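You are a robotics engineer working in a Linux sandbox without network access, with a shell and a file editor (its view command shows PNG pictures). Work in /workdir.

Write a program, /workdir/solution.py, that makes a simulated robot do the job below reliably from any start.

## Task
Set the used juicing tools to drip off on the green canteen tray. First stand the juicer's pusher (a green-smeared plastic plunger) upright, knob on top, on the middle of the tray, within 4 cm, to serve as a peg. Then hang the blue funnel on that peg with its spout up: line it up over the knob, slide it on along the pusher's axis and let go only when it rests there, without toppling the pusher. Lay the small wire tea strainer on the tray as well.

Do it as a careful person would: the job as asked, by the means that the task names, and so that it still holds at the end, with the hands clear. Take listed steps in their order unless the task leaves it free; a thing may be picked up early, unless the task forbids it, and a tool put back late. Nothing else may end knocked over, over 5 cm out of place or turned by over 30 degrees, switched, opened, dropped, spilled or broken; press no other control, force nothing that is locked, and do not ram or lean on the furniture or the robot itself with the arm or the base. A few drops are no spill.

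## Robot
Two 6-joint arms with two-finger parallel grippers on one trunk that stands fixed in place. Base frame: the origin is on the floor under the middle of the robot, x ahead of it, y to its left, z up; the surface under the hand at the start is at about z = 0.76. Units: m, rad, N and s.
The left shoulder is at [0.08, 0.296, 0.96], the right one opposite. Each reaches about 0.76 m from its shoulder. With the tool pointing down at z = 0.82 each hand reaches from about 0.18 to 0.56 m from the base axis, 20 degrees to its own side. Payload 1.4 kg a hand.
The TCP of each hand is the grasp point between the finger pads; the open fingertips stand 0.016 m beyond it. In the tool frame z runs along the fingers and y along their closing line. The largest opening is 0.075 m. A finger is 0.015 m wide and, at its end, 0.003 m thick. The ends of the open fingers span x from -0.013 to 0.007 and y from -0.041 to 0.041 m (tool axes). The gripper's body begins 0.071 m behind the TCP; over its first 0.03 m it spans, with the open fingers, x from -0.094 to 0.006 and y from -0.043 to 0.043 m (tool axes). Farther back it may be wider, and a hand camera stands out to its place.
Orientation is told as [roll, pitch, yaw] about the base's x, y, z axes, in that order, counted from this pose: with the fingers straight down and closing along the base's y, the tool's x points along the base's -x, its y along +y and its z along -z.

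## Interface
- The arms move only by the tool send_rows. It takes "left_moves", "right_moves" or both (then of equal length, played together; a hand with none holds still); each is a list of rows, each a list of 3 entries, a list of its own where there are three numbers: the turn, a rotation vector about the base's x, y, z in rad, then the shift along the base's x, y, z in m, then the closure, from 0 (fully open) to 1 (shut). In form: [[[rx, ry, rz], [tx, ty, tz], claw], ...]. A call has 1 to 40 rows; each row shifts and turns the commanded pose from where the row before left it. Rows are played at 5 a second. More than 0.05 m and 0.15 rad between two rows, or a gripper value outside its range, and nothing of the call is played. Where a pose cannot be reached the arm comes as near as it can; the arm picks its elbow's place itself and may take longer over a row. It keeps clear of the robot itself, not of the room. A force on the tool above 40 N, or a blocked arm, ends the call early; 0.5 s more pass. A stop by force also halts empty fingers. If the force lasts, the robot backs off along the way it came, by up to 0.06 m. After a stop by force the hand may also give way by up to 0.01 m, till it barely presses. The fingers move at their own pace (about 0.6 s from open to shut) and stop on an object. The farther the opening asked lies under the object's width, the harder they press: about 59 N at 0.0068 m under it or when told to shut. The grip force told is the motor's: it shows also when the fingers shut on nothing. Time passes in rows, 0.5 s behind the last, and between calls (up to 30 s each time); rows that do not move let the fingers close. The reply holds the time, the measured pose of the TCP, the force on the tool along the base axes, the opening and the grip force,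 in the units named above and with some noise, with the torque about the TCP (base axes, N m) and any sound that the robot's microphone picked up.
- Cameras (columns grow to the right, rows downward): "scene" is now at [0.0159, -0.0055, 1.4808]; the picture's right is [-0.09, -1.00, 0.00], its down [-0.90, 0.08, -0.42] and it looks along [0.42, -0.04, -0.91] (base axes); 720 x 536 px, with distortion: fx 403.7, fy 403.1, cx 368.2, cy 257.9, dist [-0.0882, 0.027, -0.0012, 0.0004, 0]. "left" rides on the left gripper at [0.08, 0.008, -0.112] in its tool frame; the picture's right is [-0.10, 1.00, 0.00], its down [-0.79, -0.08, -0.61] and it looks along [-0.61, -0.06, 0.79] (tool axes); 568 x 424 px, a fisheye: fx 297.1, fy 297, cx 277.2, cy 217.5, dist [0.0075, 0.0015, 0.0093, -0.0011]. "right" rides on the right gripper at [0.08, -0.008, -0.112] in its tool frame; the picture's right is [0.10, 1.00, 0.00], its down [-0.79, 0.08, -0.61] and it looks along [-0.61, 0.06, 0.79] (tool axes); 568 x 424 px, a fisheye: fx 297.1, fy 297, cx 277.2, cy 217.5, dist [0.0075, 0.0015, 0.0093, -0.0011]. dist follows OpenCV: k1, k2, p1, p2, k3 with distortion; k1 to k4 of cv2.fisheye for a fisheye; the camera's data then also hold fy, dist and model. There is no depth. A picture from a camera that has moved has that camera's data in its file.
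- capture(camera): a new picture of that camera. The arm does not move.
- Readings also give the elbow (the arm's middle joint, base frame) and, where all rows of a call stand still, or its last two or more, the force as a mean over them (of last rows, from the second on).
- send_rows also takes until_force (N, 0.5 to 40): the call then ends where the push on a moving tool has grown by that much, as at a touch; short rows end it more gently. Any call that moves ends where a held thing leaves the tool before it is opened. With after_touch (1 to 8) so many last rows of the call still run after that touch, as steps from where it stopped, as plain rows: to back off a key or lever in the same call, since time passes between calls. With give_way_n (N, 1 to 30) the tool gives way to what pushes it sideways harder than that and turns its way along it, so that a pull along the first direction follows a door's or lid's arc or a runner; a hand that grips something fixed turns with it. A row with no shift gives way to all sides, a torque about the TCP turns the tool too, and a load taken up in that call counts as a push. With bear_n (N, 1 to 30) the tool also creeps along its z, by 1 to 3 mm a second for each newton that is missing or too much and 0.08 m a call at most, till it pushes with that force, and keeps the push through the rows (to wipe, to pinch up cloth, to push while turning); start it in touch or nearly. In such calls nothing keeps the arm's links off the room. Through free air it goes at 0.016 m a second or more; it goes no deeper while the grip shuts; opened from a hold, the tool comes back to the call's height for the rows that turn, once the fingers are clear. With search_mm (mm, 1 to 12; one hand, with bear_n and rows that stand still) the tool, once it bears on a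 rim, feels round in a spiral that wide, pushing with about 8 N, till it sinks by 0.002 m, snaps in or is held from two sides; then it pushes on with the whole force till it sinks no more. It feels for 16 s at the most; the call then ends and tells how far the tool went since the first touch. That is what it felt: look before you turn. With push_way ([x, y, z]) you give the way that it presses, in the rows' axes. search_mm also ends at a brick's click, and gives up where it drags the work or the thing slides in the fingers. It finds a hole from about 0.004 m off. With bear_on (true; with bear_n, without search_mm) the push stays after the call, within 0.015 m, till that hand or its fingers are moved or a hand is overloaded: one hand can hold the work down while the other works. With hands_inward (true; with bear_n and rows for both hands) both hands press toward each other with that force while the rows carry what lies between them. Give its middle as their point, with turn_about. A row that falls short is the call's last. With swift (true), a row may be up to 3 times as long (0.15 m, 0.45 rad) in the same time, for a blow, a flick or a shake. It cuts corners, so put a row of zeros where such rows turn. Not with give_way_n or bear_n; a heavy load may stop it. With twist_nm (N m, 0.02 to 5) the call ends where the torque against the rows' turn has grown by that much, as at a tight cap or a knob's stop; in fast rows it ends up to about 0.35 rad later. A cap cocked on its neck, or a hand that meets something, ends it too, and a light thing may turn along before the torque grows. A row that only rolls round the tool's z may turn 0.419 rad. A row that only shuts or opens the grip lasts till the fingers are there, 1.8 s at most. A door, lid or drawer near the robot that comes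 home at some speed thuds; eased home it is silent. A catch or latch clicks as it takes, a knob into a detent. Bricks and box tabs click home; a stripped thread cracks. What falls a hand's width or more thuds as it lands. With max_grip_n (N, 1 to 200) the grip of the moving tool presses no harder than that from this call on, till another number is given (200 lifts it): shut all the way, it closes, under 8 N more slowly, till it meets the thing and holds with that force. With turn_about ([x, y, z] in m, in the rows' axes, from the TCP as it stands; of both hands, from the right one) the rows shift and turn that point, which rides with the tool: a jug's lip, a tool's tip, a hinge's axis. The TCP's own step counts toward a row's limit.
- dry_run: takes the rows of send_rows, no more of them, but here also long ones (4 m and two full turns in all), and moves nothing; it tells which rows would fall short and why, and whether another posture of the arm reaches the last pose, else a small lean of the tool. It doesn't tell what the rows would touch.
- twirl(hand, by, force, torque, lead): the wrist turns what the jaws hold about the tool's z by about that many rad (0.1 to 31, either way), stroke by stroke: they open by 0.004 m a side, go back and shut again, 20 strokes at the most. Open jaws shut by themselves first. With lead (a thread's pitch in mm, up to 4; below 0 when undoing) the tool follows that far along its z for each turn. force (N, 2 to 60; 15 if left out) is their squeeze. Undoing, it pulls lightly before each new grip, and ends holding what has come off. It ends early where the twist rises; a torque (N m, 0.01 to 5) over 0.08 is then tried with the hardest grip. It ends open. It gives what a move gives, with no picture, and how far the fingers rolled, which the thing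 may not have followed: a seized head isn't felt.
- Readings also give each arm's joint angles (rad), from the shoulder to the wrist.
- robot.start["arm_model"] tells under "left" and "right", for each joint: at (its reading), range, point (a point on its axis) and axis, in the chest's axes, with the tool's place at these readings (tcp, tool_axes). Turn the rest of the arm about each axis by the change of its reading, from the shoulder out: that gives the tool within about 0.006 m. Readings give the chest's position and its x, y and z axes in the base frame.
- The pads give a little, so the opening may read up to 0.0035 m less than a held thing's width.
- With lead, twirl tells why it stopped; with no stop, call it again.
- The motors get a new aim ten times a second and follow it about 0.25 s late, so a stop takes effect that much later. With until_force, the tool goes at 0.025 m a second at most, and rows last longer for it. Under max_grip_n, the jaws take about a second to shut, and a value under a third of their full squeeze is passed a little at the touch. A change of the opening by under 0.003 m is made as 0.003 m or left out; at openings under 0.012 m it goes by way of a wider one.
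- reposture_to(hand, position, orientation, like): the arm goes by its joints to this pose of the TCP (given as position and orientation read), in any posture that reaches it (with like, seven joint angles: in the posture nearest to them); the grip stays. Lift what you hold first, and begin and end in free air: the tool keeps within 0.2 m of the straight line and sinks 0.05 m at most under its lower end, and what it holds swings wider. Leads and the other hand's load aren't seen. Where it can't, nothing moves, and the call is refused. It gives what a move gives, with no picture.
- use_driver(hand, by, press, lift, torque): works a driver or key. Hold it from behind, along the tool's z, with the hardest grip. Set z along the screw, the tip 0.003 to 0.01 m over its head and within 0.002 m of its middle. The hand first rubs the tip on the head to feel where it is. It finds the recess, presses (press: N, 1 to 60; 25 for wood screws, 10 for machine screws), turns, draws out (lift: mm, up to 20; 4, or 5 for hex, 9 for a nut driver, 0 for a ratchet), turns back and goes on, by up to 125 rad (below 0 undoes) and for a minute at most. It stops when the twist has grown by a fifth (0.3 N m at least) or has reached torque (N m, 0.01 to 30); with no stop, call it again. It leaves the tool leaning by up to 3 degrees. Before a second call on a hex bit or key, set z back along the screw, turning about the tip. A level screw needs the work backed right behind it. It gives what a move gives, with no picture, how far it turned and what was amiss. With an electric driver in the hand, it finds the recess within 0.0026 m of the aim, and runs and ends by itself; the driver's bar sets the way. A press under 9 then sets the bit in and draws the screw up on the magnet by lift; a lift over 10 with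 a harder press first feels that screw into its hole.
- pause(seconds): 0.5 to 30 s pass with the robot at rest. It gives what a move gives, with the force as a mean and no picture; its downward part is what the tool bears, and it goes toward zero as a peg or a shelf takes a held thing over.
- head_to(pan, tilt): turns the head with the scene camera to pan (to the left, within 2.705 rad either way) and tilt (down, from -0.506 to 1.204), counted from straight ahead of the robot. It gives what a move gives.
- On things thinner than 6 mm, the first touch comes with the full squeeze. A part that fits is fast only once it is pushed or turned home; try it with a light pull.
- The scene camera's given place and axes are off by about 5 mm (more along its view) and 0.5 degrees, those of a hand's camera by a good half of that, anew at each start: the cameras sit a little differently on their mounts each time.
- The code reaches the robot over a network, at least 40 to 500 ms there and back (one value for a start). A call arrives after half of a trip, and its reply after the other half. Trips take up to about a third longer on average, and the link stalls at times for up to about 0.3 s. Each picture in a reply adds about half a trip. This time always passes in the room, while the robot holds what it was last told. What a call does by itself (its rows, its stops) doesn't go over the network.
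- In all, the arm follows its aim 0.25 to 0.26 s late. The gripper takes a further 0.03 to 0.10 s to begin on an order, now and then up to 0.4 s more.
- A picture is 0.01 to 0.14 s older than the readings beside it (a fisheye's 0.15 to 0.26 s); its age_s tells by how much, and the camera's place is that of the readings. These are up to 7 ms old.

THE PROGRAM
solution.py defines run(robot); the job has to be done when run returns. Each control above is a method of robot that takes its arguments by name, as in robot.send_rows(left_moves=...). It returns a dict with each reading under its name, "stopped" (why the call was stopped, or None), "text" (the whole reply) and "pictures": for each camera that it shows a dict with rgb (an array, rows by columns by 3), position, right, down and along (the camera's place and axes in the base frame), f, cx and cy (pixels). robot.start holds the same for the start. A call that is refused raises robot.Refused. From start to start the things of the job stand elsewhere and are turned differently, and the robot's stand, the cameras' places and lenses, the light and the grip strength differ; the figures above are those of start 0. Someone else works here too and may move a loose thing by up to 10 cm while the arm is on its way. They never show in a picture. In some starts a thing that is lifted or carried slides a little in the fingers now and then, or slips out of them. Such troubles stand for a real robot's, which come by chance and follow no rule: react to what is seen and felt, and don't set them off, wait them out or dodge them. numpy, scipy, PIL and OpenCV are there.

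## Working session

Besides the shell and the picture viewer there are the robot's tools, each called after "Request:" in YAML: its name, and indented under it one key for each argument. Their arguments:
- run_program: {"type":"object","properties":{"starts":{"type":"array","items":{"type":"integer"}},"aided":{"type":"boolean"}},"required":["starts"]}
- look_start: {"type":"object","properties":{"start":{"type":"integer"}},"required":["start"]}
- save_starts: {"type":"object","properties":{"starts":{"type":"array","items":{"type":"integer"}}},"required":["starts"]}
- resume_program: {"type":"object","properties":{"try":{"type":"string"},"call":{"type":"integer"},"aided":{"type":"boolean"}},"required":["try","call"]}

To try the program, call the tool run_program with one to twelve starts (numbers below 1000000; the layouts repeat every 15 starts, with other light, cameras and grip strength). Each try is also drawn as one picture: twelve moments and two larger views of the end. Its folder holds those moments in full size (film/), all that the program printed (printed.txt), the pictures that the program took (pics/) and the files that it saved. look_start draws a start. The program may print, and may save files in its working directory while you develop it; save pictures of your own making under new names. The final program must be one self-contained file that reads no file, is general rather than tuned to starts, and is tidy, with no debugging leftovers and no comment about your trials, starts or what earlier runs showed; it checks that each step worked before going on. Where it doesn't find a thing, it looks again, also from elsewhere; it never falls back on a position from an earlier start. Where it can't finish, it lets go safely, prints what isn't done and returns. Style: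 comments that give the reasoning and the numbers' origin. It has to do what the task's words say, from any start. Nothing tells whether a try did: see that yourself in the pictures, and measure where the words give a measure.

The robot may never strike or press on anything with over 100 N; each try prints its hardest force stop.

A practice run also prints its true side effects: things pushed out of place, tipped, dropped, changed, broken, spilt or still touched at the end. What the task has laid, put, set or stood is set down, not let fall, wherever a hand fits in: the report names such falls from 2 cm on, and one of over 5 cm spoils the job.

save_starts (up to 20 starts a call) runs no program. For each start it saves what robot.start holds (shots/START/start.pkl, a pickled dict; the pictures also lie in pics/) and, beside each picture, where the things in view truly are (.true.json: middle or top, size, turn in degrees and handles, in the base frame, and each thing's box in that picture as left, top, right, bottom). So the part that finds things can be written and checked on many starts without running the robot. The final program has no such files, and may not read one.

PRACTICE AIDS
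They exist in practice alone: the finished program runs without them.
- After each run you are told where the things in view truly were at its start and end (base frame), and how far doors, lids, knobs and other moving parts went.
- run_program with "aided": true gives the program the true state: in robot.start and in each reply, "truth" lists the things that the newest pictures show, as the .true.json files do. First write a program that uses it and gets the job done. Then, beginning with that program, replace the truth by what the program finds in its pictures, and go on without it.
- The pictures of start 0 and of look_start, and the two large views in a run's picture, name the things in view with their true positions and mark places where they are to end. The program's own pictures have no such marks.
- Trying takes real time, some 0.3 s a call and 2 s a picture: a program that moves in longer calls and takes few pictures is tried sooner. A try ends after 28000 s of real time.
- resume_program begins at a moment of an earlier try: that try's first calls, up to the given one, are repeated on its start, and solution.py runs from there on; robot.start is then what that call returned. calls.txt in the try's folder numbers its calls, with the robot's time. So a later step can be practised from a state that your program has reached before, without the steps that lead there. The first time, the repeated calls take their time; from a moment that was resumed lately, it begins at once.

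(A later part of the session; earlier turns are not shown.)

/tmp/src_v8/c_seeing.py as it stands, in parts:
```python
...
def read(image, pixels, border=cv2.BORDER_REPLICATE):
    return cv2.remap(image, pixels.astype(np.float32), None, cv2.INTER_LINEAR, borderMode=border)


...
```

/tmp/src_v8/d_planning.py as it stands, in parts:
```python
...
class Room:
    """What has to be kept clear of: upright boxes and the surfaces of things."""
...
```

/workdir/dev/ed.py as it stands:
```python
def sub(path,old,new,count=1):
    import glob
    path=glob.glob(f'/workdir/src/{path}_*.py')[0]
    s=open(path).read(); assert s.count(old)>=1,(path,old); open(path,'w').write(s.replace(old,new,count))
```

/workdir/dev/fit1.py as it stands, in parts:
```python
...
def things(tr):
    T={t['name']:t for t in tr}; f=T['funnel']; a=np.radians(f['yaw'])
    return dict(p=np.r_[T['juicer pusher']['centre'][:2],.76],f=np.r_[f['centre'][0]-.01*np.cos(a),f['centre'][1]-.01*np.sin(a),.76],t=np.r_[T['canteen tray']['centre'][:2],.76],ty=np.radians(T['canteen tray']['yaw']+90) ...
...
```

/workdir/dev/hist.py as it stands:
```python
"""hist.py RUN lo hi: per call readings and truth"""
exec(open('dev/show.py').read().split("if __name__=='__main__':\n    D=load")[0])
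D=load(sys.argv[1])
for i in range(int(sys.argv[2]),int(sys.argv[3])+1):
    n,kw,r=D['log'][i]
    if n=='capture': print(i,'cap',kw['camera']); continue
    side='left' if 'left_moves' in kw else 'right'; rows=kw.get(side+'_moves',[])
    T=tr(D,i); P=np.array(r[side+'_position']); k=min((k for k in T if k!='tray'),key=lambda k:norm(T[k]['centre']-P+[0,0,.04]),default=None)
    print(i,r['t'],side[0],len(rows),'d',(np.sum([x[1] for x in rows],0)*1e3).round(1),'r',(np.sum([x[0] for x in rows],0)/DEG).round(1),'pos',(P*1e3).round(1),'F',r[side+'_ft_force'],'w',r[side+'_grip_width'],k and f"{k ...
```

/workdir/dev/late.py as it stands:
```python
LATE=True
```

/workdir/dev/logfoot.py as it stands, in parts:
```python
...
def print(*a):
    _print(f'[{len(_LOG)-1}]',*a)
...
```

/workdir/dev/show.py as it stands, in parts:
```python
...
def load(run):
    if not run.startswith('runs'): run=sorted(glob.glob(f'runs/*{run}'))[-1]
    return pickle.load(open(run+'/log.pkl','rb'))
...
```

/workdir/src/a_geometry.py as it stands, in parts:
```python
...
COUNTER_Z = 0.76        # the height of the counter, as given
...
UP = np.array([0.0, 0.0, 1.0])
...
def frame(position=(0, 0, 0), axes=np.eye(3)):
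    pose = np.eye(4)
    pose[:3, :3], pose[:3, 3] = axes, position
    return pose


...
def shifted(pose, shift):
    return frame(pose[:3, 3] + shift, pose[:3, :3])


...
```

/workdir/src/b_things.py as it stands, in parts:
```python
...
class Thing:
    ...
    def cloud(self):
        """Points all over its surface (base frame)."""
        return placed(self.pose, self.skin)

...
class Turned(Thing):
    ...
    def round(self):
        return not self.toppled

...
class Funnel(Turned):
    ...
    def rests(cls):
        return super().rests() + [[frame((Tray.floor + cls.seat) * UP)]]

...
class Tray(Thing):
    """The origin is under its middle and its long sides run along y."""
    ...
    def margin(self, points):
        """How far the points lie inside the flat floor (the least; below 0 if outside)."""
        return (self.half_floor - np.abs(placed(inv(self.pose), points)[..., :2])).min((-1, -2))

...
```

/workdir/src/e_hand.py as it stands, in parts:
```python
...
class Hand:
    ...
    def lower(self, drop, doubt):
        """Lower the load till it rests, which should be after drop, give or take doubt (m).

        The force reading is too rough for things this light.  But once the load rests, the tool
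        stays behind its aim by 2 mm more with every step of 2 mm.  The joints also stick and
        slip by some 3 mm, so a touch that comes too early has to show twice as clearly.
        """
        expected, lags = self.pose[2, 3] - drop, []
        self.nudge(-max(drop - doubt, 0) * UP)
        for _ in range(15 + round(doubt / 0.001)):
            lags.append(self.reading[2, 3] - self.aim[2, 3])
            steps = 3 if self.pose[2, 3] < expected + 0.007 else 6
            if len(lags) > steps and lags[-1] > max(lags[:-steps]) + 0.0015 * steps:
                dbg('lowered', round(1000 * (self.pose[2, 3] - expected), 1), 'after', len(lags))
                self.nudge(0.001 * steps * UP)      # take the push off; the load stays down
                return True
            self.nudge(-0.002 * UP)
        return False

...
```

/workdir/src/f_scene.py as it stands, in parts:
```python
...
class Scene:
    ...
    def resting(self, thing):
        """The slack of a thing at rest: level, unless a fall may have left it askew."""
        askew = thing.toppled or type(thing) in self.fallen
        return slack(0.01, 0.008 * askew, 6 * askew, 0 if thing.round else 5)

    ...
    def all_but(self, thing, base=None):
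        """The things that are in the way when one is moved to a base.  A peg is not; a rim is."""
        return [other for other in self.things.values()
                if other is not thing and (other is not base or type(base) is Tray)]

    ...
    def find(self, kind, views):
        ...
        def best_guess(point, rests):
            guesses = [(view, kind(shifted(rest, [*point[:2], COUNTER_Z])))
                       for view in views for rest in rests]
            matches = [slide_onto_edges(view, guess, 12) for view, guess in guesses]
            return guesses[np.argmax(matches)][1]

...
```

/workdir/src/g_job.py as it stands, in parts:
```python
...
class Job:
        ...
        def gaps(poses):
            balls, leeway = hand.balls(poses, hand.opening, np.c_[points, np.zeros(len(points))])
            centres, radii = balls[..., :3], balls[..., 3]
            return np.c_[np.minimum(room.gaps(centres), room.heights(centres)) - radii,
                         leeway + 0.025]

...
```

```bash
cd /workdir; cat src/d_planning.py; sed -n 195,250p src/c_seeing.py; cat dev/ed.py dev/build.py dev/show.py
```

```text
# ---------------------------------------------------------------------------------------------
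# Planning: which poses the arm reaches, and how near it comes to other things

def hand_balls(opening):
    """The gripper as balls (x, y, z, radius) in the tool frame, after its given measures."""
    balls = [(0.088, 0, -0.12, 0.026), (0.05, 0, -0.125, 0.016), (0.02, 0, -0.13, 0.016),  # camera
             (-0.044, 0, -0.125, 0.042), (-0.044, 0, -0.167, 0.042)]                    # motors
    for side in (1, -1):
        balls += [(x, side * 0.025, -0.092, 0.026) for x in (-0.07, -0.044, -0.018)]
        finger = [(-0.002, 0.002, 0.012, 0.004), (-0.008, 0.002, 0.003, 0.006),
                  (0.004, 0.002, 0.009, 0.005), (0.002, 0.003, -0.005, 0.007),
                  (-0.016, 0.003, -0.009, 0.007), (-0.001, 0.005, -0.022, 0.01),
                  (-0.025, 0.003, -0.024, 0.01), (-0.008, 0.009, -0.048, 0.017),
                  (-0.04, 0.006, -0.05, 0.017)]
        balls += [(x, side * (y + opening / 2), z, r) for x, y, z, r in finger]
    return np.array(balls)


def opening_for(width):
    """The fingers come in with 14 mm to spare on either side, or 10 mm round a thick body."""
    return min(width + 0.028, 0.069)


def backed_off(poses, up, back):
    """The tool's poses moved up and back, though never across the fingers: what lies between
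    them when they are open stays untouched."""
    poses = np.array(poses)
    across, along = poses[..., :3, 1], poses[..., :3, 2]
    way = np.multiply.outer(up, UP) - back * along * [1, 1, 0]
    poses[..., :3, 3] += way - across * (way * across).sum(-1, keepdims=True)
    return poses


class Arm:
    """Joint 1 turns an upright plane and joints 2 to 4 swing in it.  The axes of joints 5 and 6
    meet in the wrist, which lies in that plane too, so a pose gives the posture directly."""
    # With less reach to spare the elbow is nearly straight (under 0.43 rad).  Then the joints'
    # friction reads as a large force, and the arm no longer follows its aim.
    least_spare = 0.012

    def __init__(self, start, side):
        model, chest = start["arm_model"][side], np.array(start["chest position"])
        real = [0, 1, 3, 4, 5, 6]       # the third of the seven joints is a dummy
        points, axis = np.array(model["point"])[real] + chest, np.array(model["axis"][6])
        tool = frame(model["tcp"] + chest, np.transpose(model["tool_axes"]))
        wrist = points[5] + axis * ((points[4] - points[5]) @ axis)
        self.base = np.r_[points[0, :2], points[1, 2]]
        self.lengths = norm(np.diff([self.base, *points[1:4], wrist], axis=0), axis=1)
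        self.wrist = placed(inv(tool), wrist)
        ranges, at = np.array(model["range"])[real[1:]], np.array(model["at"])[real[1:]]
        self.half_ranges = np.diff(ranges)[:, 0] / 2
        self.centres = self.posture(tool[None])[1][0] + ranges.mean(1) - at
        self.centres[3:] = 0            # the wrist's joints turn equally far either way

    def posture(self, poses):
        """Shoulder, elbow, joint 4 and wrist; the angles of joints 2 to 6; the reach to spare."""
        offset, upper, fore, neck = self.lengths
        x, _, z, wrist = np.moveaxis(poses[:, :3] @ frame(self.wrist), -1, 0)
        out = (wrist - self.base) * [1, 1, 0]
        out /= norm(out, axis=1)[:, None]

        def way(dip):
            return out * np.cos(dip)[:, None] - UP * np.sin(dip)[:, None]

        def dip_of(vector):
            return np.arctan2(-vector[:, 2], (vector * out).sum(1))

        shoulder, knuckle = self.base + offset * out, wrist - neck * way(dip_of(z))
        span = norm(knuckle - shoulder, axis=1)
        bend = np.arccos(np.clip((span ** 2 - upper ** 2 - fore ** 2) / (2 * upper * fore), -1, 1))
        dip = dip_of(knuckle - shoulder) - np.arctan2(fore * np.sin(bend),
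                                                      upper + fore * np.cos(bend))
        swing = np.arcsin(np.clip(np.cross(out, z)[:, 2], -1, 1))
        roll = np.arccos(np.clip((x * way(dip_of(z) + np.pi / 2)).sum(1), -1, 1))
        return (np.stack([shoulder, shoulder + upper * way(dip), knuckle, wrist], 1),
                np.c_[dip, bend, dip_of(z) - dip - bend, swing, roll], upper + fore - span)

    def within_reach(self, poses):
        """The poses, drawn in towards the shoulder where they would stretch the elbow."""
        joints, _, spare = self.posture(poses)
        inward = joints[:, 0] - joints[:, 2]
        shifts = inward * (np.maximum(self.least_spare - spare, 0) / norm(inward, axis=1))[:, None]
        return [shifted(pose, shift) for pose, shift in zip(poses, shifts)]

    def links(self, poses):
        """The links as balls, and the leeway to the arm's limits, scaled to compare with gaps:
        0.05 m of reach or 0.3 rad of a joint is as good as a gap of 0.03 m."""
        joints, angles, spare = self.posture(poses)
        free = (self.half_ranges - np.abs(angles - self.centres)).min(1)
        shares = np.array([0.25, 0.5, 0.75, 1])[:, None, None]
        centres = joints[:, None, :-1] + shares * np.diff(joints, axis=1)[:, None]
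        centres = centres.reshape(len(poses), -1, 3)
        radii = np.full((*centres.shape[:2], 1), 0.045)     # the links are under 0.09 m thick
        return np.dstack([centres, radii]), np.minimum(0.6 * (spare - self.least_spare), 0.1 * free)


class Room:
    """What has to be kept clear of: upright boxes and the surfaces of things."""

    def __init__(self, boxes, things):
        self.boxes = np.array(boxes)
        self.tree = cKDTree(np.concatenate([thing.cloud() for thing in things]))
        self.tray = next(thing for thing in things if type(thing) is Tray)

    def heights(self, points):
        """For each point its height over the counter or the tray's floor."""
        on_tray = self.tray.margin(points[..., None, :]) > -0.01
        return points[..., 2] - COUNTER_Z - Tray.floor * on_tray

    def gaps(self, points):
        """For each point the gap to the nearest obstacle but the counter and the tray's floor."""
        to_things = self.tree.query(points, distance_upper_bound=0.12)[0]
        return np.minimum(gaps_to_boxes(points, self.boxes), to_things)


def find_route(start, goal, passable, carrying):
    """The cheapest way start - via - via - goal whose legs are all passable, or None.

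    The vias lie above the ends or nearer to the robot.  There the tool keeps its orientation, or
    leans farther out, or points ahead, from where the wrist turns either way within its range.
    While a thing is carried, height costs much, and so does a swerve towards the counter's
    front edge: the thing should not fall far if it slips.
    """
    def cost(a, b):
        way, turning = (b - a)[..., :3, 3], norm((b - a)[..., :3, :3], axis=(-2, -1))
        beyond = ((a + b) / 2 - np.minimum(start, goal))[..., :3, 3]
        risk = np.maximum(beyond[..., 2], 0) + 3 * np.maximum(-beyond[..., 0], 0)
        return (norm(way, axis=-1) + 0.07 * turning
                + 20 * carrying * risk * norm(way[..., :2], axis=-1))

    def vias(end):
        level = np.cross(end[:3, 2] - 0.1 * end[:3, 0], UP)
        leaned = turn(20 * DEG * level / norm(level)) @ end[:3, :3]
        shifts = grid([0, -0.05, -0.11], [0, 0.05, -0.05], [0, 0.03, 0.07, 0.12, 0.17])
        poses = [frame(end[:3, 3] + shift, axes) for shift in shifts
                 for axes in (end[:3, :3], leaned, tool_axes(0, 25 * DEG))]
        return np.reshape([pose for pose in poses if passable(end, pose)], (-1, 4, 4))

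    if passable(start, goal) and not carrying:
        return [goal]
    firsts, lasts = vias(start), vias(goal)
    costs = cost(start, firsts)[:, None] + cost(firsts[:, None], lasts) + cost(lasts, goal)
    for i, j in zip(*np.unravel_index(np.argsort(costs, axis=None), costs.shape)):
        if passable(firsts[i], lasts[j]):
            return [firsts[i], lasts[j], goal]
    return None


        matches = [(view, thing, *view.find_edges(thing, reach)) for view, thing in pairs]
        for _ in range(3):
            normal = stiffness.copy()
            pull = stiffness @ np.concatenate([step_between(b.pose, expected[b]) for b in free])
            for view, thing, points, edges, normals, weight in matches:
                world = placed(thing.pose, points)
                probes = view.project(world + 1e-5 * np.eye(4, 3)[:, None])
                across = ((probes - edges) * normals).sum(2)
                miss, slope = across[3], (across[:3] - across[3]).T / 1e-5
                jacobian = np.zeros((len(points), len(pull)))
                for body, sign in ((thing, 1), (view, -1)):
                    if body in free:
                        moment = np.cross(world - body.position, slope)
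                        jacobian[:, column[body]] = sign * np.c_[slope, moment]
                # Edges far from the contour belong to something else (Cauchy weights).
                trust = weight ** 2 / (1 + (3 * miss / reach) ** 2)
                normal += jacobian.T @ (jacobian * trust[:, None])
                pull -= jacobian.T @ (trust * miss)
            change = np.linalg.solve(normal, pull)
            for body in free:
                body.pose = stepped(body.pose, change[column[body]])


def align_best(body, starts, pairs, free, reaches):
    """Align from each of these poses of one body, and keep the outcome that matches best.
    The first is the expected one, which wins unless another is better by more than the grain
    of a picture accounts for (0.04)."""
    before, outcomes = {each: each.pose for each in free}, []
    for start in starts:
        for each, pose in (before | {body: start}).items():
            each.pose = pose
        align(pairs, free, reaches)
        outcomes.append((sum(view.match(thing) for view, thing in pairs) - 0.04 * bool(outcomes),
                         {each: each.pose for each in free}))
    for each, pose in max(outcomes, key=lambda outcome: outcome[0])[1].items():
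        each.pose = pose


def slide_onto_edges(view, thing, span):
    """Shift the thing level to where its contour fits the picture best; returns the match."""
    shift, match = view.best_shift(thing, span)
    middle = placed(thing.pose, thing.middle)
    thing.pose = shifted(thing.pose, view.at_height(view.project(middle) + shift, middle[2])[0]
                         - middle)
    return match


def largest_patch(mask):
    """The pixels of the largest connected patch of a mask, small gaps closed."""
    mask = cv2.morphologyEx(mask.astype(np.uint8), cv2.MORPH_OPEN, np.ones((3, 3)))
    mask = cv2.morphologyEx(mask, cv2.MORPH_CLOSE, np.ones((5, 5)))
    count, labels, stats, _ = cv2.connectedComponentsWithStats(mask)
    if count < 2:
        return np.zeros((0, 2))
    return np.argwhere(labels == 1 + stats[1:, cv2.CC_STAT_AREA].argmax())[:, ::-1]

def sub(path,old,new,count=1):
    import glob
    path=glob.glob(f'/workdir/src/{path}_*.py')[0]
    s=open(path).read(); assert s.count(old)>=1,(path,old); open(path,'w').write(s.replace(old,new,count))
import sys,glob,re
parts=sorted(glob.glob('src/[a-z]_*.py'))
s=''.join(open(p).read() for p in parts)
if len(sys.argv)>1:
    for f in sys.argv[1:]: s+='\n\n'+open(f).read()
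else:
    s=''.join(l for l in s.splitlines(True) if not re.match(r'\s*(dbg|record)\(',l))
    for i,l in enumerate(s.splitlines(),1):
        if len(l)>100: print('long',i,l)
open('solution.py','w').write(s); print(len(s.splitlines()),'lines')
"""show.py RUN [ev] [fits i j ...]: events, errors against the truth, overlays"""
import pickle,sys,glob
exec(open('dev/t1.py').read().split("if __name__")[0])
from PIL import Image
np.set_printoptions(suppress=True,linewidth=200)
def load(run):
    if not run.startswith('runs'): run=sorted(glob.glob(f'runs/*{run}'))[-1]
    return pickle.load(open(run+'/log.pkl','rb'))
def pic(D,call,name=None):
    P=D['log'][call][2]['pictures']; k=name or list(P)[0]; return k,dict(P[k],rgb=cv2.imdecode(P[k]['rgb'],1))
def overlay(D,v,sc=1):
    k,p=pic(D,v['call']); im=cv2.resize(p['rgb'],None,fx=sc,fy=sc,interpolation=cv2.INTER_CUBIC)
    for n,px in v['out'].items():
        for q in (px+.5)*sc:
            if 0<=q[0]<im.shape[1] and 0<=q[1]<im.shape[0]: im[int(q[1]),int(q[0])]=(255,0,0)
    if k!='scene': im=im[::-1,::-1].copy()
    else: im=im[int(40*sc):int(464*sc),int(60*sc):int(628*sc)].copy()
    cv2.putText(im,f"{v['call']} {k} "+' '.join(f'{n[0]}{s}' for n,s in v['sup'].items()),(40,15),0,.5,(255,255,0))
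    return im
def sheet(ims,cols=3,out='dev/m.png'):
    ims=ims+[ims[0]*0]*(-len(ims)%cols)
    Image.fromarray(np.vstack([np.hstack(ims[i:i+cols]) for i in range(0,len(ims),cols)])).save(out)
def tr(D,call):
    return {t['name'].split()[-1]:t for t in D['log'][call][2].get('truth',[]) if t['name'] in('juicer pusher','funnel','tea strainer','canteen tray')}
if __name__=='__main__':
    D=load(sys.argv[1]); a=sys.argv[2:]
    if not a or a[0]=='ev':
        lo,hi=(int(a[1]),int(a[2])) if len(a)>2 else (0,9999)
        rows=[(c,1,t) for c,t in D['ev']]
        for i,f in enumerate(D['fits']):
            T=truthposes(D['log'][f['call']][2].get('truth',[]))
            rows.append((f['call'],0,f"FIT{i} {f['tag']} "+' '.join(f"{n[0]}{(1e3*(p[:3,3]-T[n][:3,3])).round(0).astype(int).tolist()}" for n,p in f['things'].items() if n in T)+' sup '+' | '.join(' '.join(f'{n[0]}{s}' for n,s in v['sup'].items() if s) for v in f['views'])))
        for c,_,t in sorted(rows,key=lambda r:r[:2]):
            if lo<=c<=hi:
                if t.startswith('lower'): t+=' '+' '.join(f"{n[0]}{x['centre']}{x['tilt']}" for n,x in tr(D,c).items() if n in('pusher','funnel') and x['centre'][1]<.05)
                print(c,t)
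    else:
        sheet([overlay(D,v) for i in a[1:] for v in D['fits'][int(i)]['views']])
```

```bash
cd /workdir; cp -r src /tmp/src_v9; python3 - <<'E'
exec(open('/workdir/dev/ed.py').read())
sub('f','''        """The slack of a thing at rest: level, unless a fall may have left it askew."""
        askew = thing.toppled or type(thing) in self.fallen
''','''        """The slack of a thing at rest: level, unless it has fallen over or against something."""
        askew = thing.toppled or (
            type(thing) in self.fallen
            and Room(self.boxes, self.all_but(thing)).gaps(thing.cloud()).min() < 0.01)
''')
sub('f','''            guesses = [(view, kind(shifted(rest, [*point[:2], COUNTER_Z])))
                       for view in views for rest in rests]
''','''            z = COUNTER_Z + Tray.floor * (self.things[Tray].margin([point]) > 0)
            guesses = [(view, kind(shifted(rest, [*point[:2], z])))
                       for view in views for rest in rests]
''')
sub('b','''[[frame((Tray.floor + cls.seat) * UP)]]''','''[[frame(cls.seat * UP)]]''')
E
python3 dev/build.py dev/logfoot.py dev/res91.py dev/late.py
```

```text
1640 lines
```

Request:
resume_program:
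  try: "020_start91"
  call: 129
  aided: true

```text
start 91: the program ran to its end; ended at 526 s after 211 calls; force stops 0; side effects: serving tray was pushed out of place; picture: runs/025_start91/film.png
truly, at the start (base frame, m): juicer pusher middle [0.694, 0.216, 0.833], turned 151.0 degrees; serving tray top [0.44, -0.09, 0.764], turned -90.0 degrees; funnel middle [0.413, 0.222, 0.822], turned -90.0 degrees; tea strainer middle [0.299, 0.314, 0.784], turned -84.0 degrees; pulp lump middle [0.408, 0.401, 0.795], turned 160.0 degrees; pulp lump middle [0.409, 0.4, 0.779], turned -39.0 degrees; pulp lump middle [0.405, 0.421, 0.792], turned 99.0 degrees; canteen tray middle [0.44, -0.09, 0.771], turned -90.0 degrees; pulp box middle [0.406, 0.417, 0.805], turned -90.0 degrees; right juicer latch middle [0.489, 0.333, 0.89], turned to 0.0 degrees (shut 0.0, open 28.0); pulp lump middle [0.408, 0.429, 0.78], turned -89.0 degrees; pulp lump middle [0.437, 0.429, 0.797], turned -149.0 degrees; pulp lump middle [0.437, 0.433, 0.782], turned 10.0 degrees; juicer lid middle [0.512, 0.417, 0.947], turned -90.0 degrees; sealer drawer middle [0.366, -0.462, 0.822], slid to 0.0 (shut 0.0, open 0.125); cup sealer middle [0.402, -0.457, 0.97], turned -90.0 degrees
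truly, at the end (base frame, m): juicer pusher middle [0.518, -0.137, 0.837], turned 140.0 degrees; serving tray top [0.514, -0.128, 0.764], turned -92.0 degrees; funnel middle [0.508, -0.139, 0.913], turned -162.0 degrees; tea strainer middle [0.49, 0.011, 0.788], turned -3.0 degrees; juicer lid middle [0.512, 0.417, 0.947], turned -90.0 degrees; right juicer latch middle [0.489, 0.333, 0.89], turned to 0.0 degrees (shut 0.0, open 28.0); film roll middle [0.406, -0.462, 1.152], turned to 0.0 degrees (shut 0.0, open 360.0); sealer plate middle [0.391, -0.462, 0.944], slid to 0.0 (shut 0.0, open 0.026); cup sealer middle [0.402, -0.458, 0.97], turned -90.0 degrees; pulp lump middle [0.408, 0.401, 0.795], turned 160.0 degrees; pulp box middle [0.406, 0.417, 0.805], turned -90.0 degrees; pulp lump middle [0.405, 0.421, 0.792], turned 99.0 degrees; left juicer latch middle [0.489, 0.501, 0.89], turned to 0.0 degrees (shut 0.0, open 28.0); pulp lump middle [0.409, 0.4, 0.779], turned -39.0 degrees; juicer strainer middle [0.54, 0.411, 0.889], turned -90.0 degrees; pulp lump middle [0.408, 0.429, 0.78], turned -89.0 degrees
truly, parts that move: right juicer latch turns from 0 (shut) to 28 (open) degrees: 0 at the start, 0 to 0 on the way, 0 at the end; sealer drawer slides from 0 (shut) to 125 (open) mm: 0 at the start, 0 to 0 on the way, 0 at the end; left juicer latch turns from 0 (shut) to 28 (open) degrees: 0 at the start, 0 to 0 on the way, 0 at the end; tool drawer slides from 0 (shut) to 340 (open) mm: 0 at the start, 0 to 0 on the way, 0 at the end; film roll turns from 0 (shut) to 360 (open) degrees: 0 at the start, 0 to 0 on the way, 0 at the end; sealer plate slides from 0 (shut) to 26 (open) mm: 0 at the start, 0 to 0 on the way, 0 at the end; sealer power switch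 turns from -10 (shut) to 10 (open) degrees: -10 at the start, -10 to -10 on the way, -10 at the end; golden syrup bottle flip lid turns from 0 (shut) to 150 (open) degrees: -0 at the start, -0 to -0 on the way, -0 at the end
[100] first: something holds the left hand back
[118] Could not lay the strainer on the tray yet: the funnel is not where it was
[129] Could not lay the strainer on the tray yet: the funnel is not where it was
[140] Could not lay the strainer on the tray yet: the strainer lies differently
[211] Done: all three tools are on the tray.
```

```bash
cd /workdir; python3 dev/show.py 025_start91 ev 0 150 | cut -c1-230
```

```text
0 plan left strainer 0.01 site [0.066 0.    0.023] lean 10 z [ 0.02 -0.17 -0.98] x [ 0.12 -0.98  0.17] 108
1 place 0.024 [-0.075  0.105  0.004  0.     0.     0.524]
4 in hand 0.47 width 0.017 slid [  1. -50.   1.] [-1.  2. 10.]
4 again the tray has been moved
8 route [[0.34, 0.062, 0.922], [0.25, 0.281, 0.917], [0.3, 0.331, 0.917]] 0.007 0.03
10 in hand 0.67 width 0.017 slid [-3. -0. -4.] [-1. -1.  2.]
101 route [[0.243, 0.326, 0.97], [0.25, 0.35, 1.07], [0.25, 0.35, 1.07]] 0.017 0.03
106 FIT0 survey f[-9, 2, 6] p[-9, 0, 0] s[-15, 0, 2] sup t0.98 f0.94 p0.68 s0.79 | t0.96 f0.89 p0.75 s0.73 | t0.96 f0.85 p0.33 s0.41
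106 evidence funnel [ 0.51  -0.135  0.851] 0 1.55
106 evidence pusher [ 0.507 -0.135  0.764] 0 0.84
106 evidence strainer [0.293 0.255 0.76 ] 0 1.26
106 evidence strainer [0.357 0.429 0.759] 3 0.36
106 evidence strainer [ 0.534 -0.128  0.764] 2 -0.23
106 evidence strainer [ 0.485 -0.276  0.758] 6 0.17
106 evidence strainer [ 0.225 -0.171  0.76 ] 0 0.33
106 evidence strainer [ 0.724 -0.018  0.758] 5 0.14
106 detour funnel [0.02 0.02 0.02 0.02]
106 plan left funnel 0.022 site [0.    0.    0.093] lean 65 z [ 0.44 -0.79 -0.42] x [-0.21  0.37 -0.91] 144
106 route [[0.484, -0.09, 1.031]] 0.023 0.03
109 FIT1 watch funnel t[-14, 3, 0] f[-14, 6, 6] p[-9, 0, 0] s[-15, 0, 2] sup f0.95
109 match 0.77 shift 0.006
112 FIT2 watch funnel t[-14, 3, 0] f[-8, 16, 6] p[-9, 0, 0] s[-15, 0, 2] sup t0.51 f0.76 p0.18
112 match 0.59 shift 0.011
116 FIT3 watch funnel t[-14, 3, 0] f[-4, 17, 6] p[-9, 0, 0] s[-15, 0, 2] sup t0.73 f0.63 p0.2
116 match 0.45 shift 0.004
119 route [[0.25, 0.35, 1.07]] 0.03 0.03
124 FIT4 survey p[-9, -2, 0] s[-15, 0, 2] f[-9, 1, 6] sup t0.98 p0.7 s0.74 f0.94 | t0.99 p0.77 s0.75 f0.9 | t0.97 p0.27 s0.42 f0.82
124 evidence funnel [ 0.586 -0.156  0.764] 0 0.69
124 evidence funnel [ 0.606 -0.316  0.76 ] 0 0.7
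124 evidence funnel [ 0.518 -0.136  0.835] 113 0.96
124 evidence funnel [ 0.571 -0.269  0.817] 110 0.72
124 evidence funnel [ 0.51  -0.135  0.851] 0 1.55
124 evidence funnel [ 0.605 -0.316  0.848] 0 0.17
124 evidence pusher [ 0.511 -0.14   0.764] 0 0.88
124 evidence strainer [0.293 0.255 0.76 ] 0 1.3
124 detour funnel [0.019 0.019 0.019 0.019]
124 plan left funnel 0.022 site [0.    0.    0.093] lean 65 z [ 0.78 -0.45 -0.42] x [-0.37  0.21 -0.91] 144
124 route [[0.466, -0.11, 1.031]] 0.03 0.03
127 FIT5 watch funnel t[-14, 3, 0] p[-9, -2, 0] s[-15, 0, 2] f[-9, 1, 6] sup f0.12
127 match 0.08 shift 0.0
130 route [[0.22, 0.33, 1.02]] 0.03 0.03
135 FIT6 survey p[-7, 2, 0] s[-13, 3, 2] f[-8, 4, 6] sup t0.98 p0.78 s0.88 f0.93 | t0.94 p0.68 s0.81 f0.46 | t0.99 p0.33 s0.3 f0.85
135 evidence funnel [ 0.586 -0.145  0.764] 0 0.64
135 evidence funnel [ 0.513 -0.132  0.843] 107 1.07
135 evidence funnel [ 0.681 -0.312  0.82 ] 114 0.48
135 evidence funnel [ 0.511 -0.132  0.851] 0 1.55
135 evidence funnel [ 0.608 -0.312  0.847] 0 0.15
135 evidence pusher [ 0.512 -0.137  0.764] 0 0.94
135 evidence strainer [0.295 0.258 0.76 ] 0 1.27
135 plan left strainer 0.016 site [0.066 0.    0.023] lean 10 z [ 0.01  0.17 -0.98] x [0.04 0.98 0.17] 108
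135 route [[0.23, 0.327, 1.013], [0.247, 0.316, 0.978], [0.297, 0.316, 0.858]] 0.01 0.03
138 FIT7 watch strainer p[-7, 2, 0] s[-8, 20, 2] f[-8, 4, 6] sup t0.94 s0.83
138 match 0.7 shift 0.045
141 route [[0.24, 0.22, 1.06]] 0.011 0.03
143 route [[0.27, -0.12, 1.07]] 0.03 0.03
148 FIT8 survey t[-13, 1, 0] p[-10, 0, 0] s[-12, 1, 2] f[-9, -1, 6] sup t0.99 p0.08 s0.66 f0.22 | t1.0 p0.94 s0.89 f0.46 | t0.99 p0.52 s0.6 f0.84
148 evidence funnel [ 0.509 -0.138  0.851] 0 1.14
148 evidence pusher [ 0.51  -0.138  0.764] 0 0.74
148 evidence strainer [0.292 0.195 0.76 ] 0 1.41
148 plan left strainer 0.021 site [0.066 0.    0.023] lean 20 z [-0.01 -0.34 -0.94] x [ 0.03  0.94 -0.34] 108
148 route [[0.296, 0.281, 0.858]] 0.018 0.03
```

View /workdir/runs/025_start91/film.png

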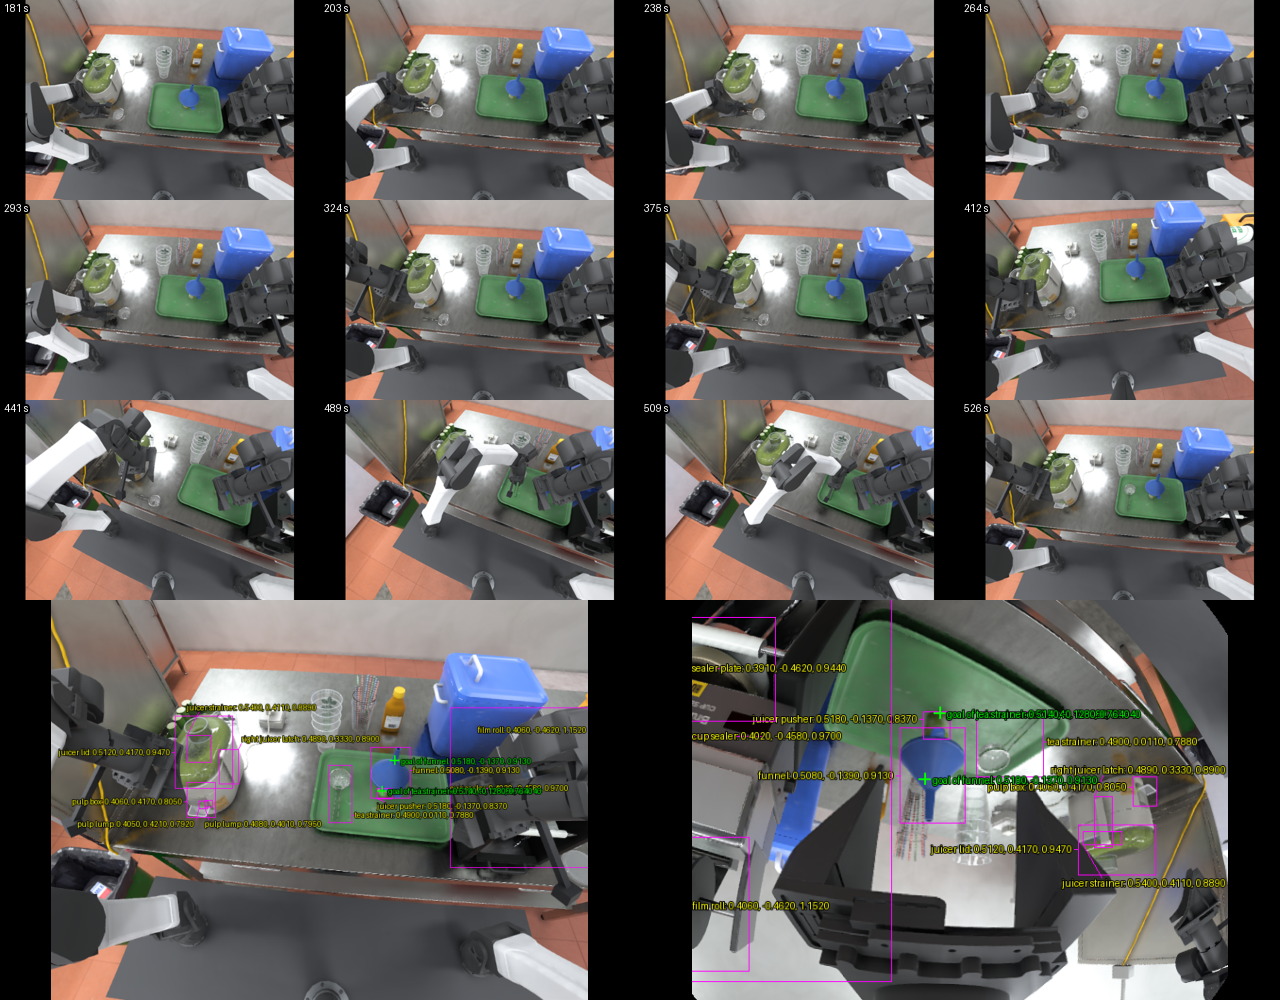

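```bash
cd /workdir; python3 dev/hist.py 025_start91 0 102 | cut -c1-200 | awk 'NR<14 || NR%4==0'
```

```text
0 187.4 r 0 d 0.0 r 0.0 pos [ 240.9 -241.1 1070.6] F [0.4, 0.5, 0.9] w 0.075 f[0.505, -0.139, 0.913] 4 
1 cap left
2 cap left
3 cap scene
4 cap right
5 193.6 l 8 d [ 0.   0.  51.3] r [0. 0. 0.] pos [412.9  53.3 902.7] F [-0.8, 0.3, -2.2] w 0.017 s[0.399, 0.044, 0.873] 54 
6 195.0 l 6 d [-30.5  19.8  13.2] r [ 4.4  6.3 -1.2] pos [387.9  67.8 915.1] F [9.9, -5.1, 0.8] w 0.017 s[0.372, 0.059, 0.885] 52 
7 196.0 l 7 d [ 30.3 -22.4 -16.4] r [0. 0. 0.] pos [392.5  65.2 920.7] F [1.4, 0.1, 0.6] w 0.017 s[0.377, 0.056, 0.891] 52 
8 197.2 l 3 d [0. 0. 0.] r [0. 0. 0.] pos [392.2  65.  920.5] F [-3.6, 1.6, -0.6] w 0.017 s[0.377, 0.056, 0.891] 52 
9 202.9 l 20 d [-83.9 263.2   9.1] r [ -7.7 -15.1  69.3] pos [302.9 327.6 922.9] F [-3.1, -2.2, -1.1] w 0.017 s[0.309, 0.312, 0.897] 56 
10 cap left
11 205.1 l 3 d [0. 0. 0.] r [0. 0. 0.] pos [303.1 327.7 923. ] F [-2.0, -1.9, -2.5] w 0.017 s[0.309, 0.312, 0.897] 56 
12 206.3 l 3 d [ 0.  0. -2.] r [0. 0. 0.] pos [303.8 328.  923.1] F [-0.9, -1.5, 0.2] w 0.017 s[0.311, 0.313, 0.897] 56 
15 209.9 l 3 d [ 0.  0. -2.] r [0. 0. 0.] pos [306.6 329.3 919.4] F [0.3, -0.7, 2.0] w 0.017 s[0.313, 0.314, 0.893] 56 
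19 214.8 l 3 d [ 0.  0. -2.] r [0. 0. 0.] pos [306.8 329.3 911.6] F [0.1, -0.7, 0.9] w 0.017 s[0.313, 0.314, 0.885] 56 
23 219.6 l 3 d [ 0.  0. -2.] r [0. 0. 0.] pos [307.1 329.6 903.4] F [-0.6, 0.2, 1.4] w 0.017 s[0.314, 0.315, 0.877] 56 
27 224.5 l 3 d [ 0.  0. -2.] r [0. 0. 0.] pos [307.1 329.4 895.1] F [-0.2, 0.4, 0.7] w 0.017 s[0.314, 0.315, 0.869] 56 
31 229.3 l 3 d [ 0.  0. -2.] r [0. 0. 0.] pos [307.5 329.5 886.7] F [-0.3, 1.0, 1.4] w 0.017 s[0.314, 0.315, 0.861] 56 
35 234.1 l 3 d [ 0.  0. -2.] r [0. 0. 0.] pos [307.6 329.5 879.4] F [-0.6, -0.4, 2.6] w 0.017 s[0.314, 0.315, 0.853] 56 
39 238.8 l 3 d [ 0.  0. -2.] r [0. 0. 0.] pos [307.5 329.8 871. ] F [-0.2, 0.7, 1.5] w 0.017 s[0.314, 0.315, 0.845] 56 
43 243.6 l 3 d [ 0.  0. -2.] r [0. 0. 0.] pos [307.2 329.4 863.3] F [-1.3, 0.3, 1.7] w 0.017 s[0.314, 0.315, 0.837] 56 
47 248.4 l 3 d [ 0.  0. -2.] r [0. 0. 0.] pos [307.9 329.7 854.8] F [-0.4, 0.3, 1.6] w 0.017 s[0.315, 0.315, 0.829] 56 
51 253.2 l 3 d [ 0.  0. -2.] r [0. 0. 0.] pos [312.2 327.5 853. ] F [-0.7, 0.7, 5.8] w 0.017 s[0.32, 0.312, 0.828] 55 
55 258.2 l 3 d [ 0.  0. -2.] r [0. 0. 0.] pos [316.4 325.3 850.6] F [-0.7, 0.7, 7.9] w 0.017 s[0.325, 0.309, 0.827] 53 
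59 262.9 l 3 d [ 0.  0. -2.] r [0. 0. 0.] pos [321.5 323.9 847.1] F [-2.2, 0.1, 10.3] w 0.017 s[0.331, 0.307, 0.825] 51 
63 267.8 l 3 d [ 0.  0. -2.] r [0. 0. 0.] pos [326.3 324.7 841.5] F [-1.6, 2.0, 11.2] w 0.017 s[0.336, 0.306, 0.822] 46 
67 272.6 l 3 d [ 0.  0. -2.] r [0. 0. 0.] pos [330.9 326.4 834.7] F [-1.3, 2.5, 10.1] w 0.017 s[0.34, 0.307, 0.817] 41 
71 277.4 l 3 d [ 0.  0. -2.] r [0. 0. 0.] pos [333.9 327.8 826.5] F [0.3, 1.5, 9.0] w 0.017 s[0.343, 0.307, 0.812] 35 
75 282.3 l 3 d [ 0.  0. -2.] r [0. 0. 0.] pos [336.2 329.2 817.7] F [1.1, 1.9, 6.9] w 0.0168 s[0.345, 0.308, 0.806] 29 
79 287.4 l 3 d [ 0.  0. -2.] r [0. 0. 0.] pos [336.9 330.9 809.3] F [0.4, 2.4, 8.4] w 0.0168 s[0.345, 0.309, 0.801] 23 
83 292.3 l 3 d [ 0.  0. -2.] r [0. 0. 0.] pos [335.1 331.4 797.9] F [0.4, 1.2, 5.4] w 0.0168 s[0.342, 0.309, 0.794] 14 
87 297.1 l 3 d [ 0.  0. -2.] r [0. 0. 0.] pos [327.9 328.8 786.1] F [-0.2, 0.0, 4.7] w 0.0161 s[0.332, 0.306, 0.785] 8 
91 302.0 l 3 d [ 0.  0. -2.] r [0. 0. 0.] pos [329.8 329.7 784.3] F [-2.3, 0.1, 15.5] w 0.0021 s[0.334, 0.306, 0.785] 69 
95 306.8 l 3 d [ 0.  0. -2.] r [0. 0. 0.] pos [331.2 328.9 782.5] F [-6.7, -0.6, 24.9] w 0.0021 s[0.336, 0.306, 0.785] 69 
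99 312.1 l 3 d [0. 0. 0.] r [0. 0. 0.] pos [347.1 332.2 779.4] F [-1.5, 3.4, 19.5] w 0.0444 s[0.345, 0.305, 0.784] 77 
```

```bash
cd /workdir; python3 - <<'E'
exec(open('/workdir/dev/ed.py').read())
sub('e','''        slip by some 3 mm, so a touch that comes too early has to show twice as clearly.
''','''        slip by some 3 mm, so a touch that comes too early has to show twice as clearly.  A load
        that gives way in the fingers hides all that; then twice the friction's force ends it.
''')
sub('e','''            if len(lags) > steps and lags[-1] > max(lags[:-steps]) + 0.0015 * steps:
''','''            if lags[-1] > max(lags[:-steps], default=np.inf) + 0.0015 * steps or self.force[2] > 14:
''')
E
python3 - <<'E'
# how high does the upward force reading get during ordinary lowering, before the touch?
import pickle,glob,numpy as np
for run in sorted(glob.glob('/workdir/runs/01[4-9]_*/log.pkl'))[:40]:
    D=pickle.load(open(run,'rb')); out=[]
    for c,t in D['ev']:
        if t.startswith('lowered'):
            n=int(t.split()[-1]); F=[]
            for k in range(c-n+1,c+1):
                nm,kw,rep=D['log'][k]
                if nm=='send_rows':
                    s='left' if 'left_moves' in kw else 'right'; F.append(rep[s+'_ft_force'][2])
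            out.append((round(max(F[:-3] or [0]),1),round(max(F),1)))
    print(run.split('/')[-2],out)
E
python3 dev/build.py dev/logfoot.py dev/slip.py
```

```text
014_start75 [(1.3, 3.2), (2.3, 3.1), (1.7, 3.7)]
1641 lines
```

```bash
cd /workdir; python3 - <<'E'
import pickle,glob,numpy as np
res=[]
for run in sorted(glob.glob('/workdir/runs/0*_*/log.pkl'))[-45:]:
    try: D=pickle.load(open(run,'rb'))
    except Exception: continue
    out=[]
    for c,t in D.get('ev',[]):
        if t.startswith('lowered'):
            n=int(t.split()[-1]); F=[]
            for k in range(c-n+1,c+1):
                nm,kw,rep=D['log'][k]
                if nm=='send_rows':
                    s='left' if 'left_moves' in kw else 'right'; F.append(rep[s+'_ft_force'][2])
            res.append((round(max(F[:-3] or [0]),1),round(max(F),1)))
res=np.array(res); print(len(res), np.sort(res[:,0])[-8:], np.sort(res[:,1])[-8:])
E
```

```text
139 [3.2 3.3 3.4 3.9 4.7 5.9 6.  9. ] [ 5.9  6.   6.3  6.8  8.3  8.8 10.8 11.9]
```

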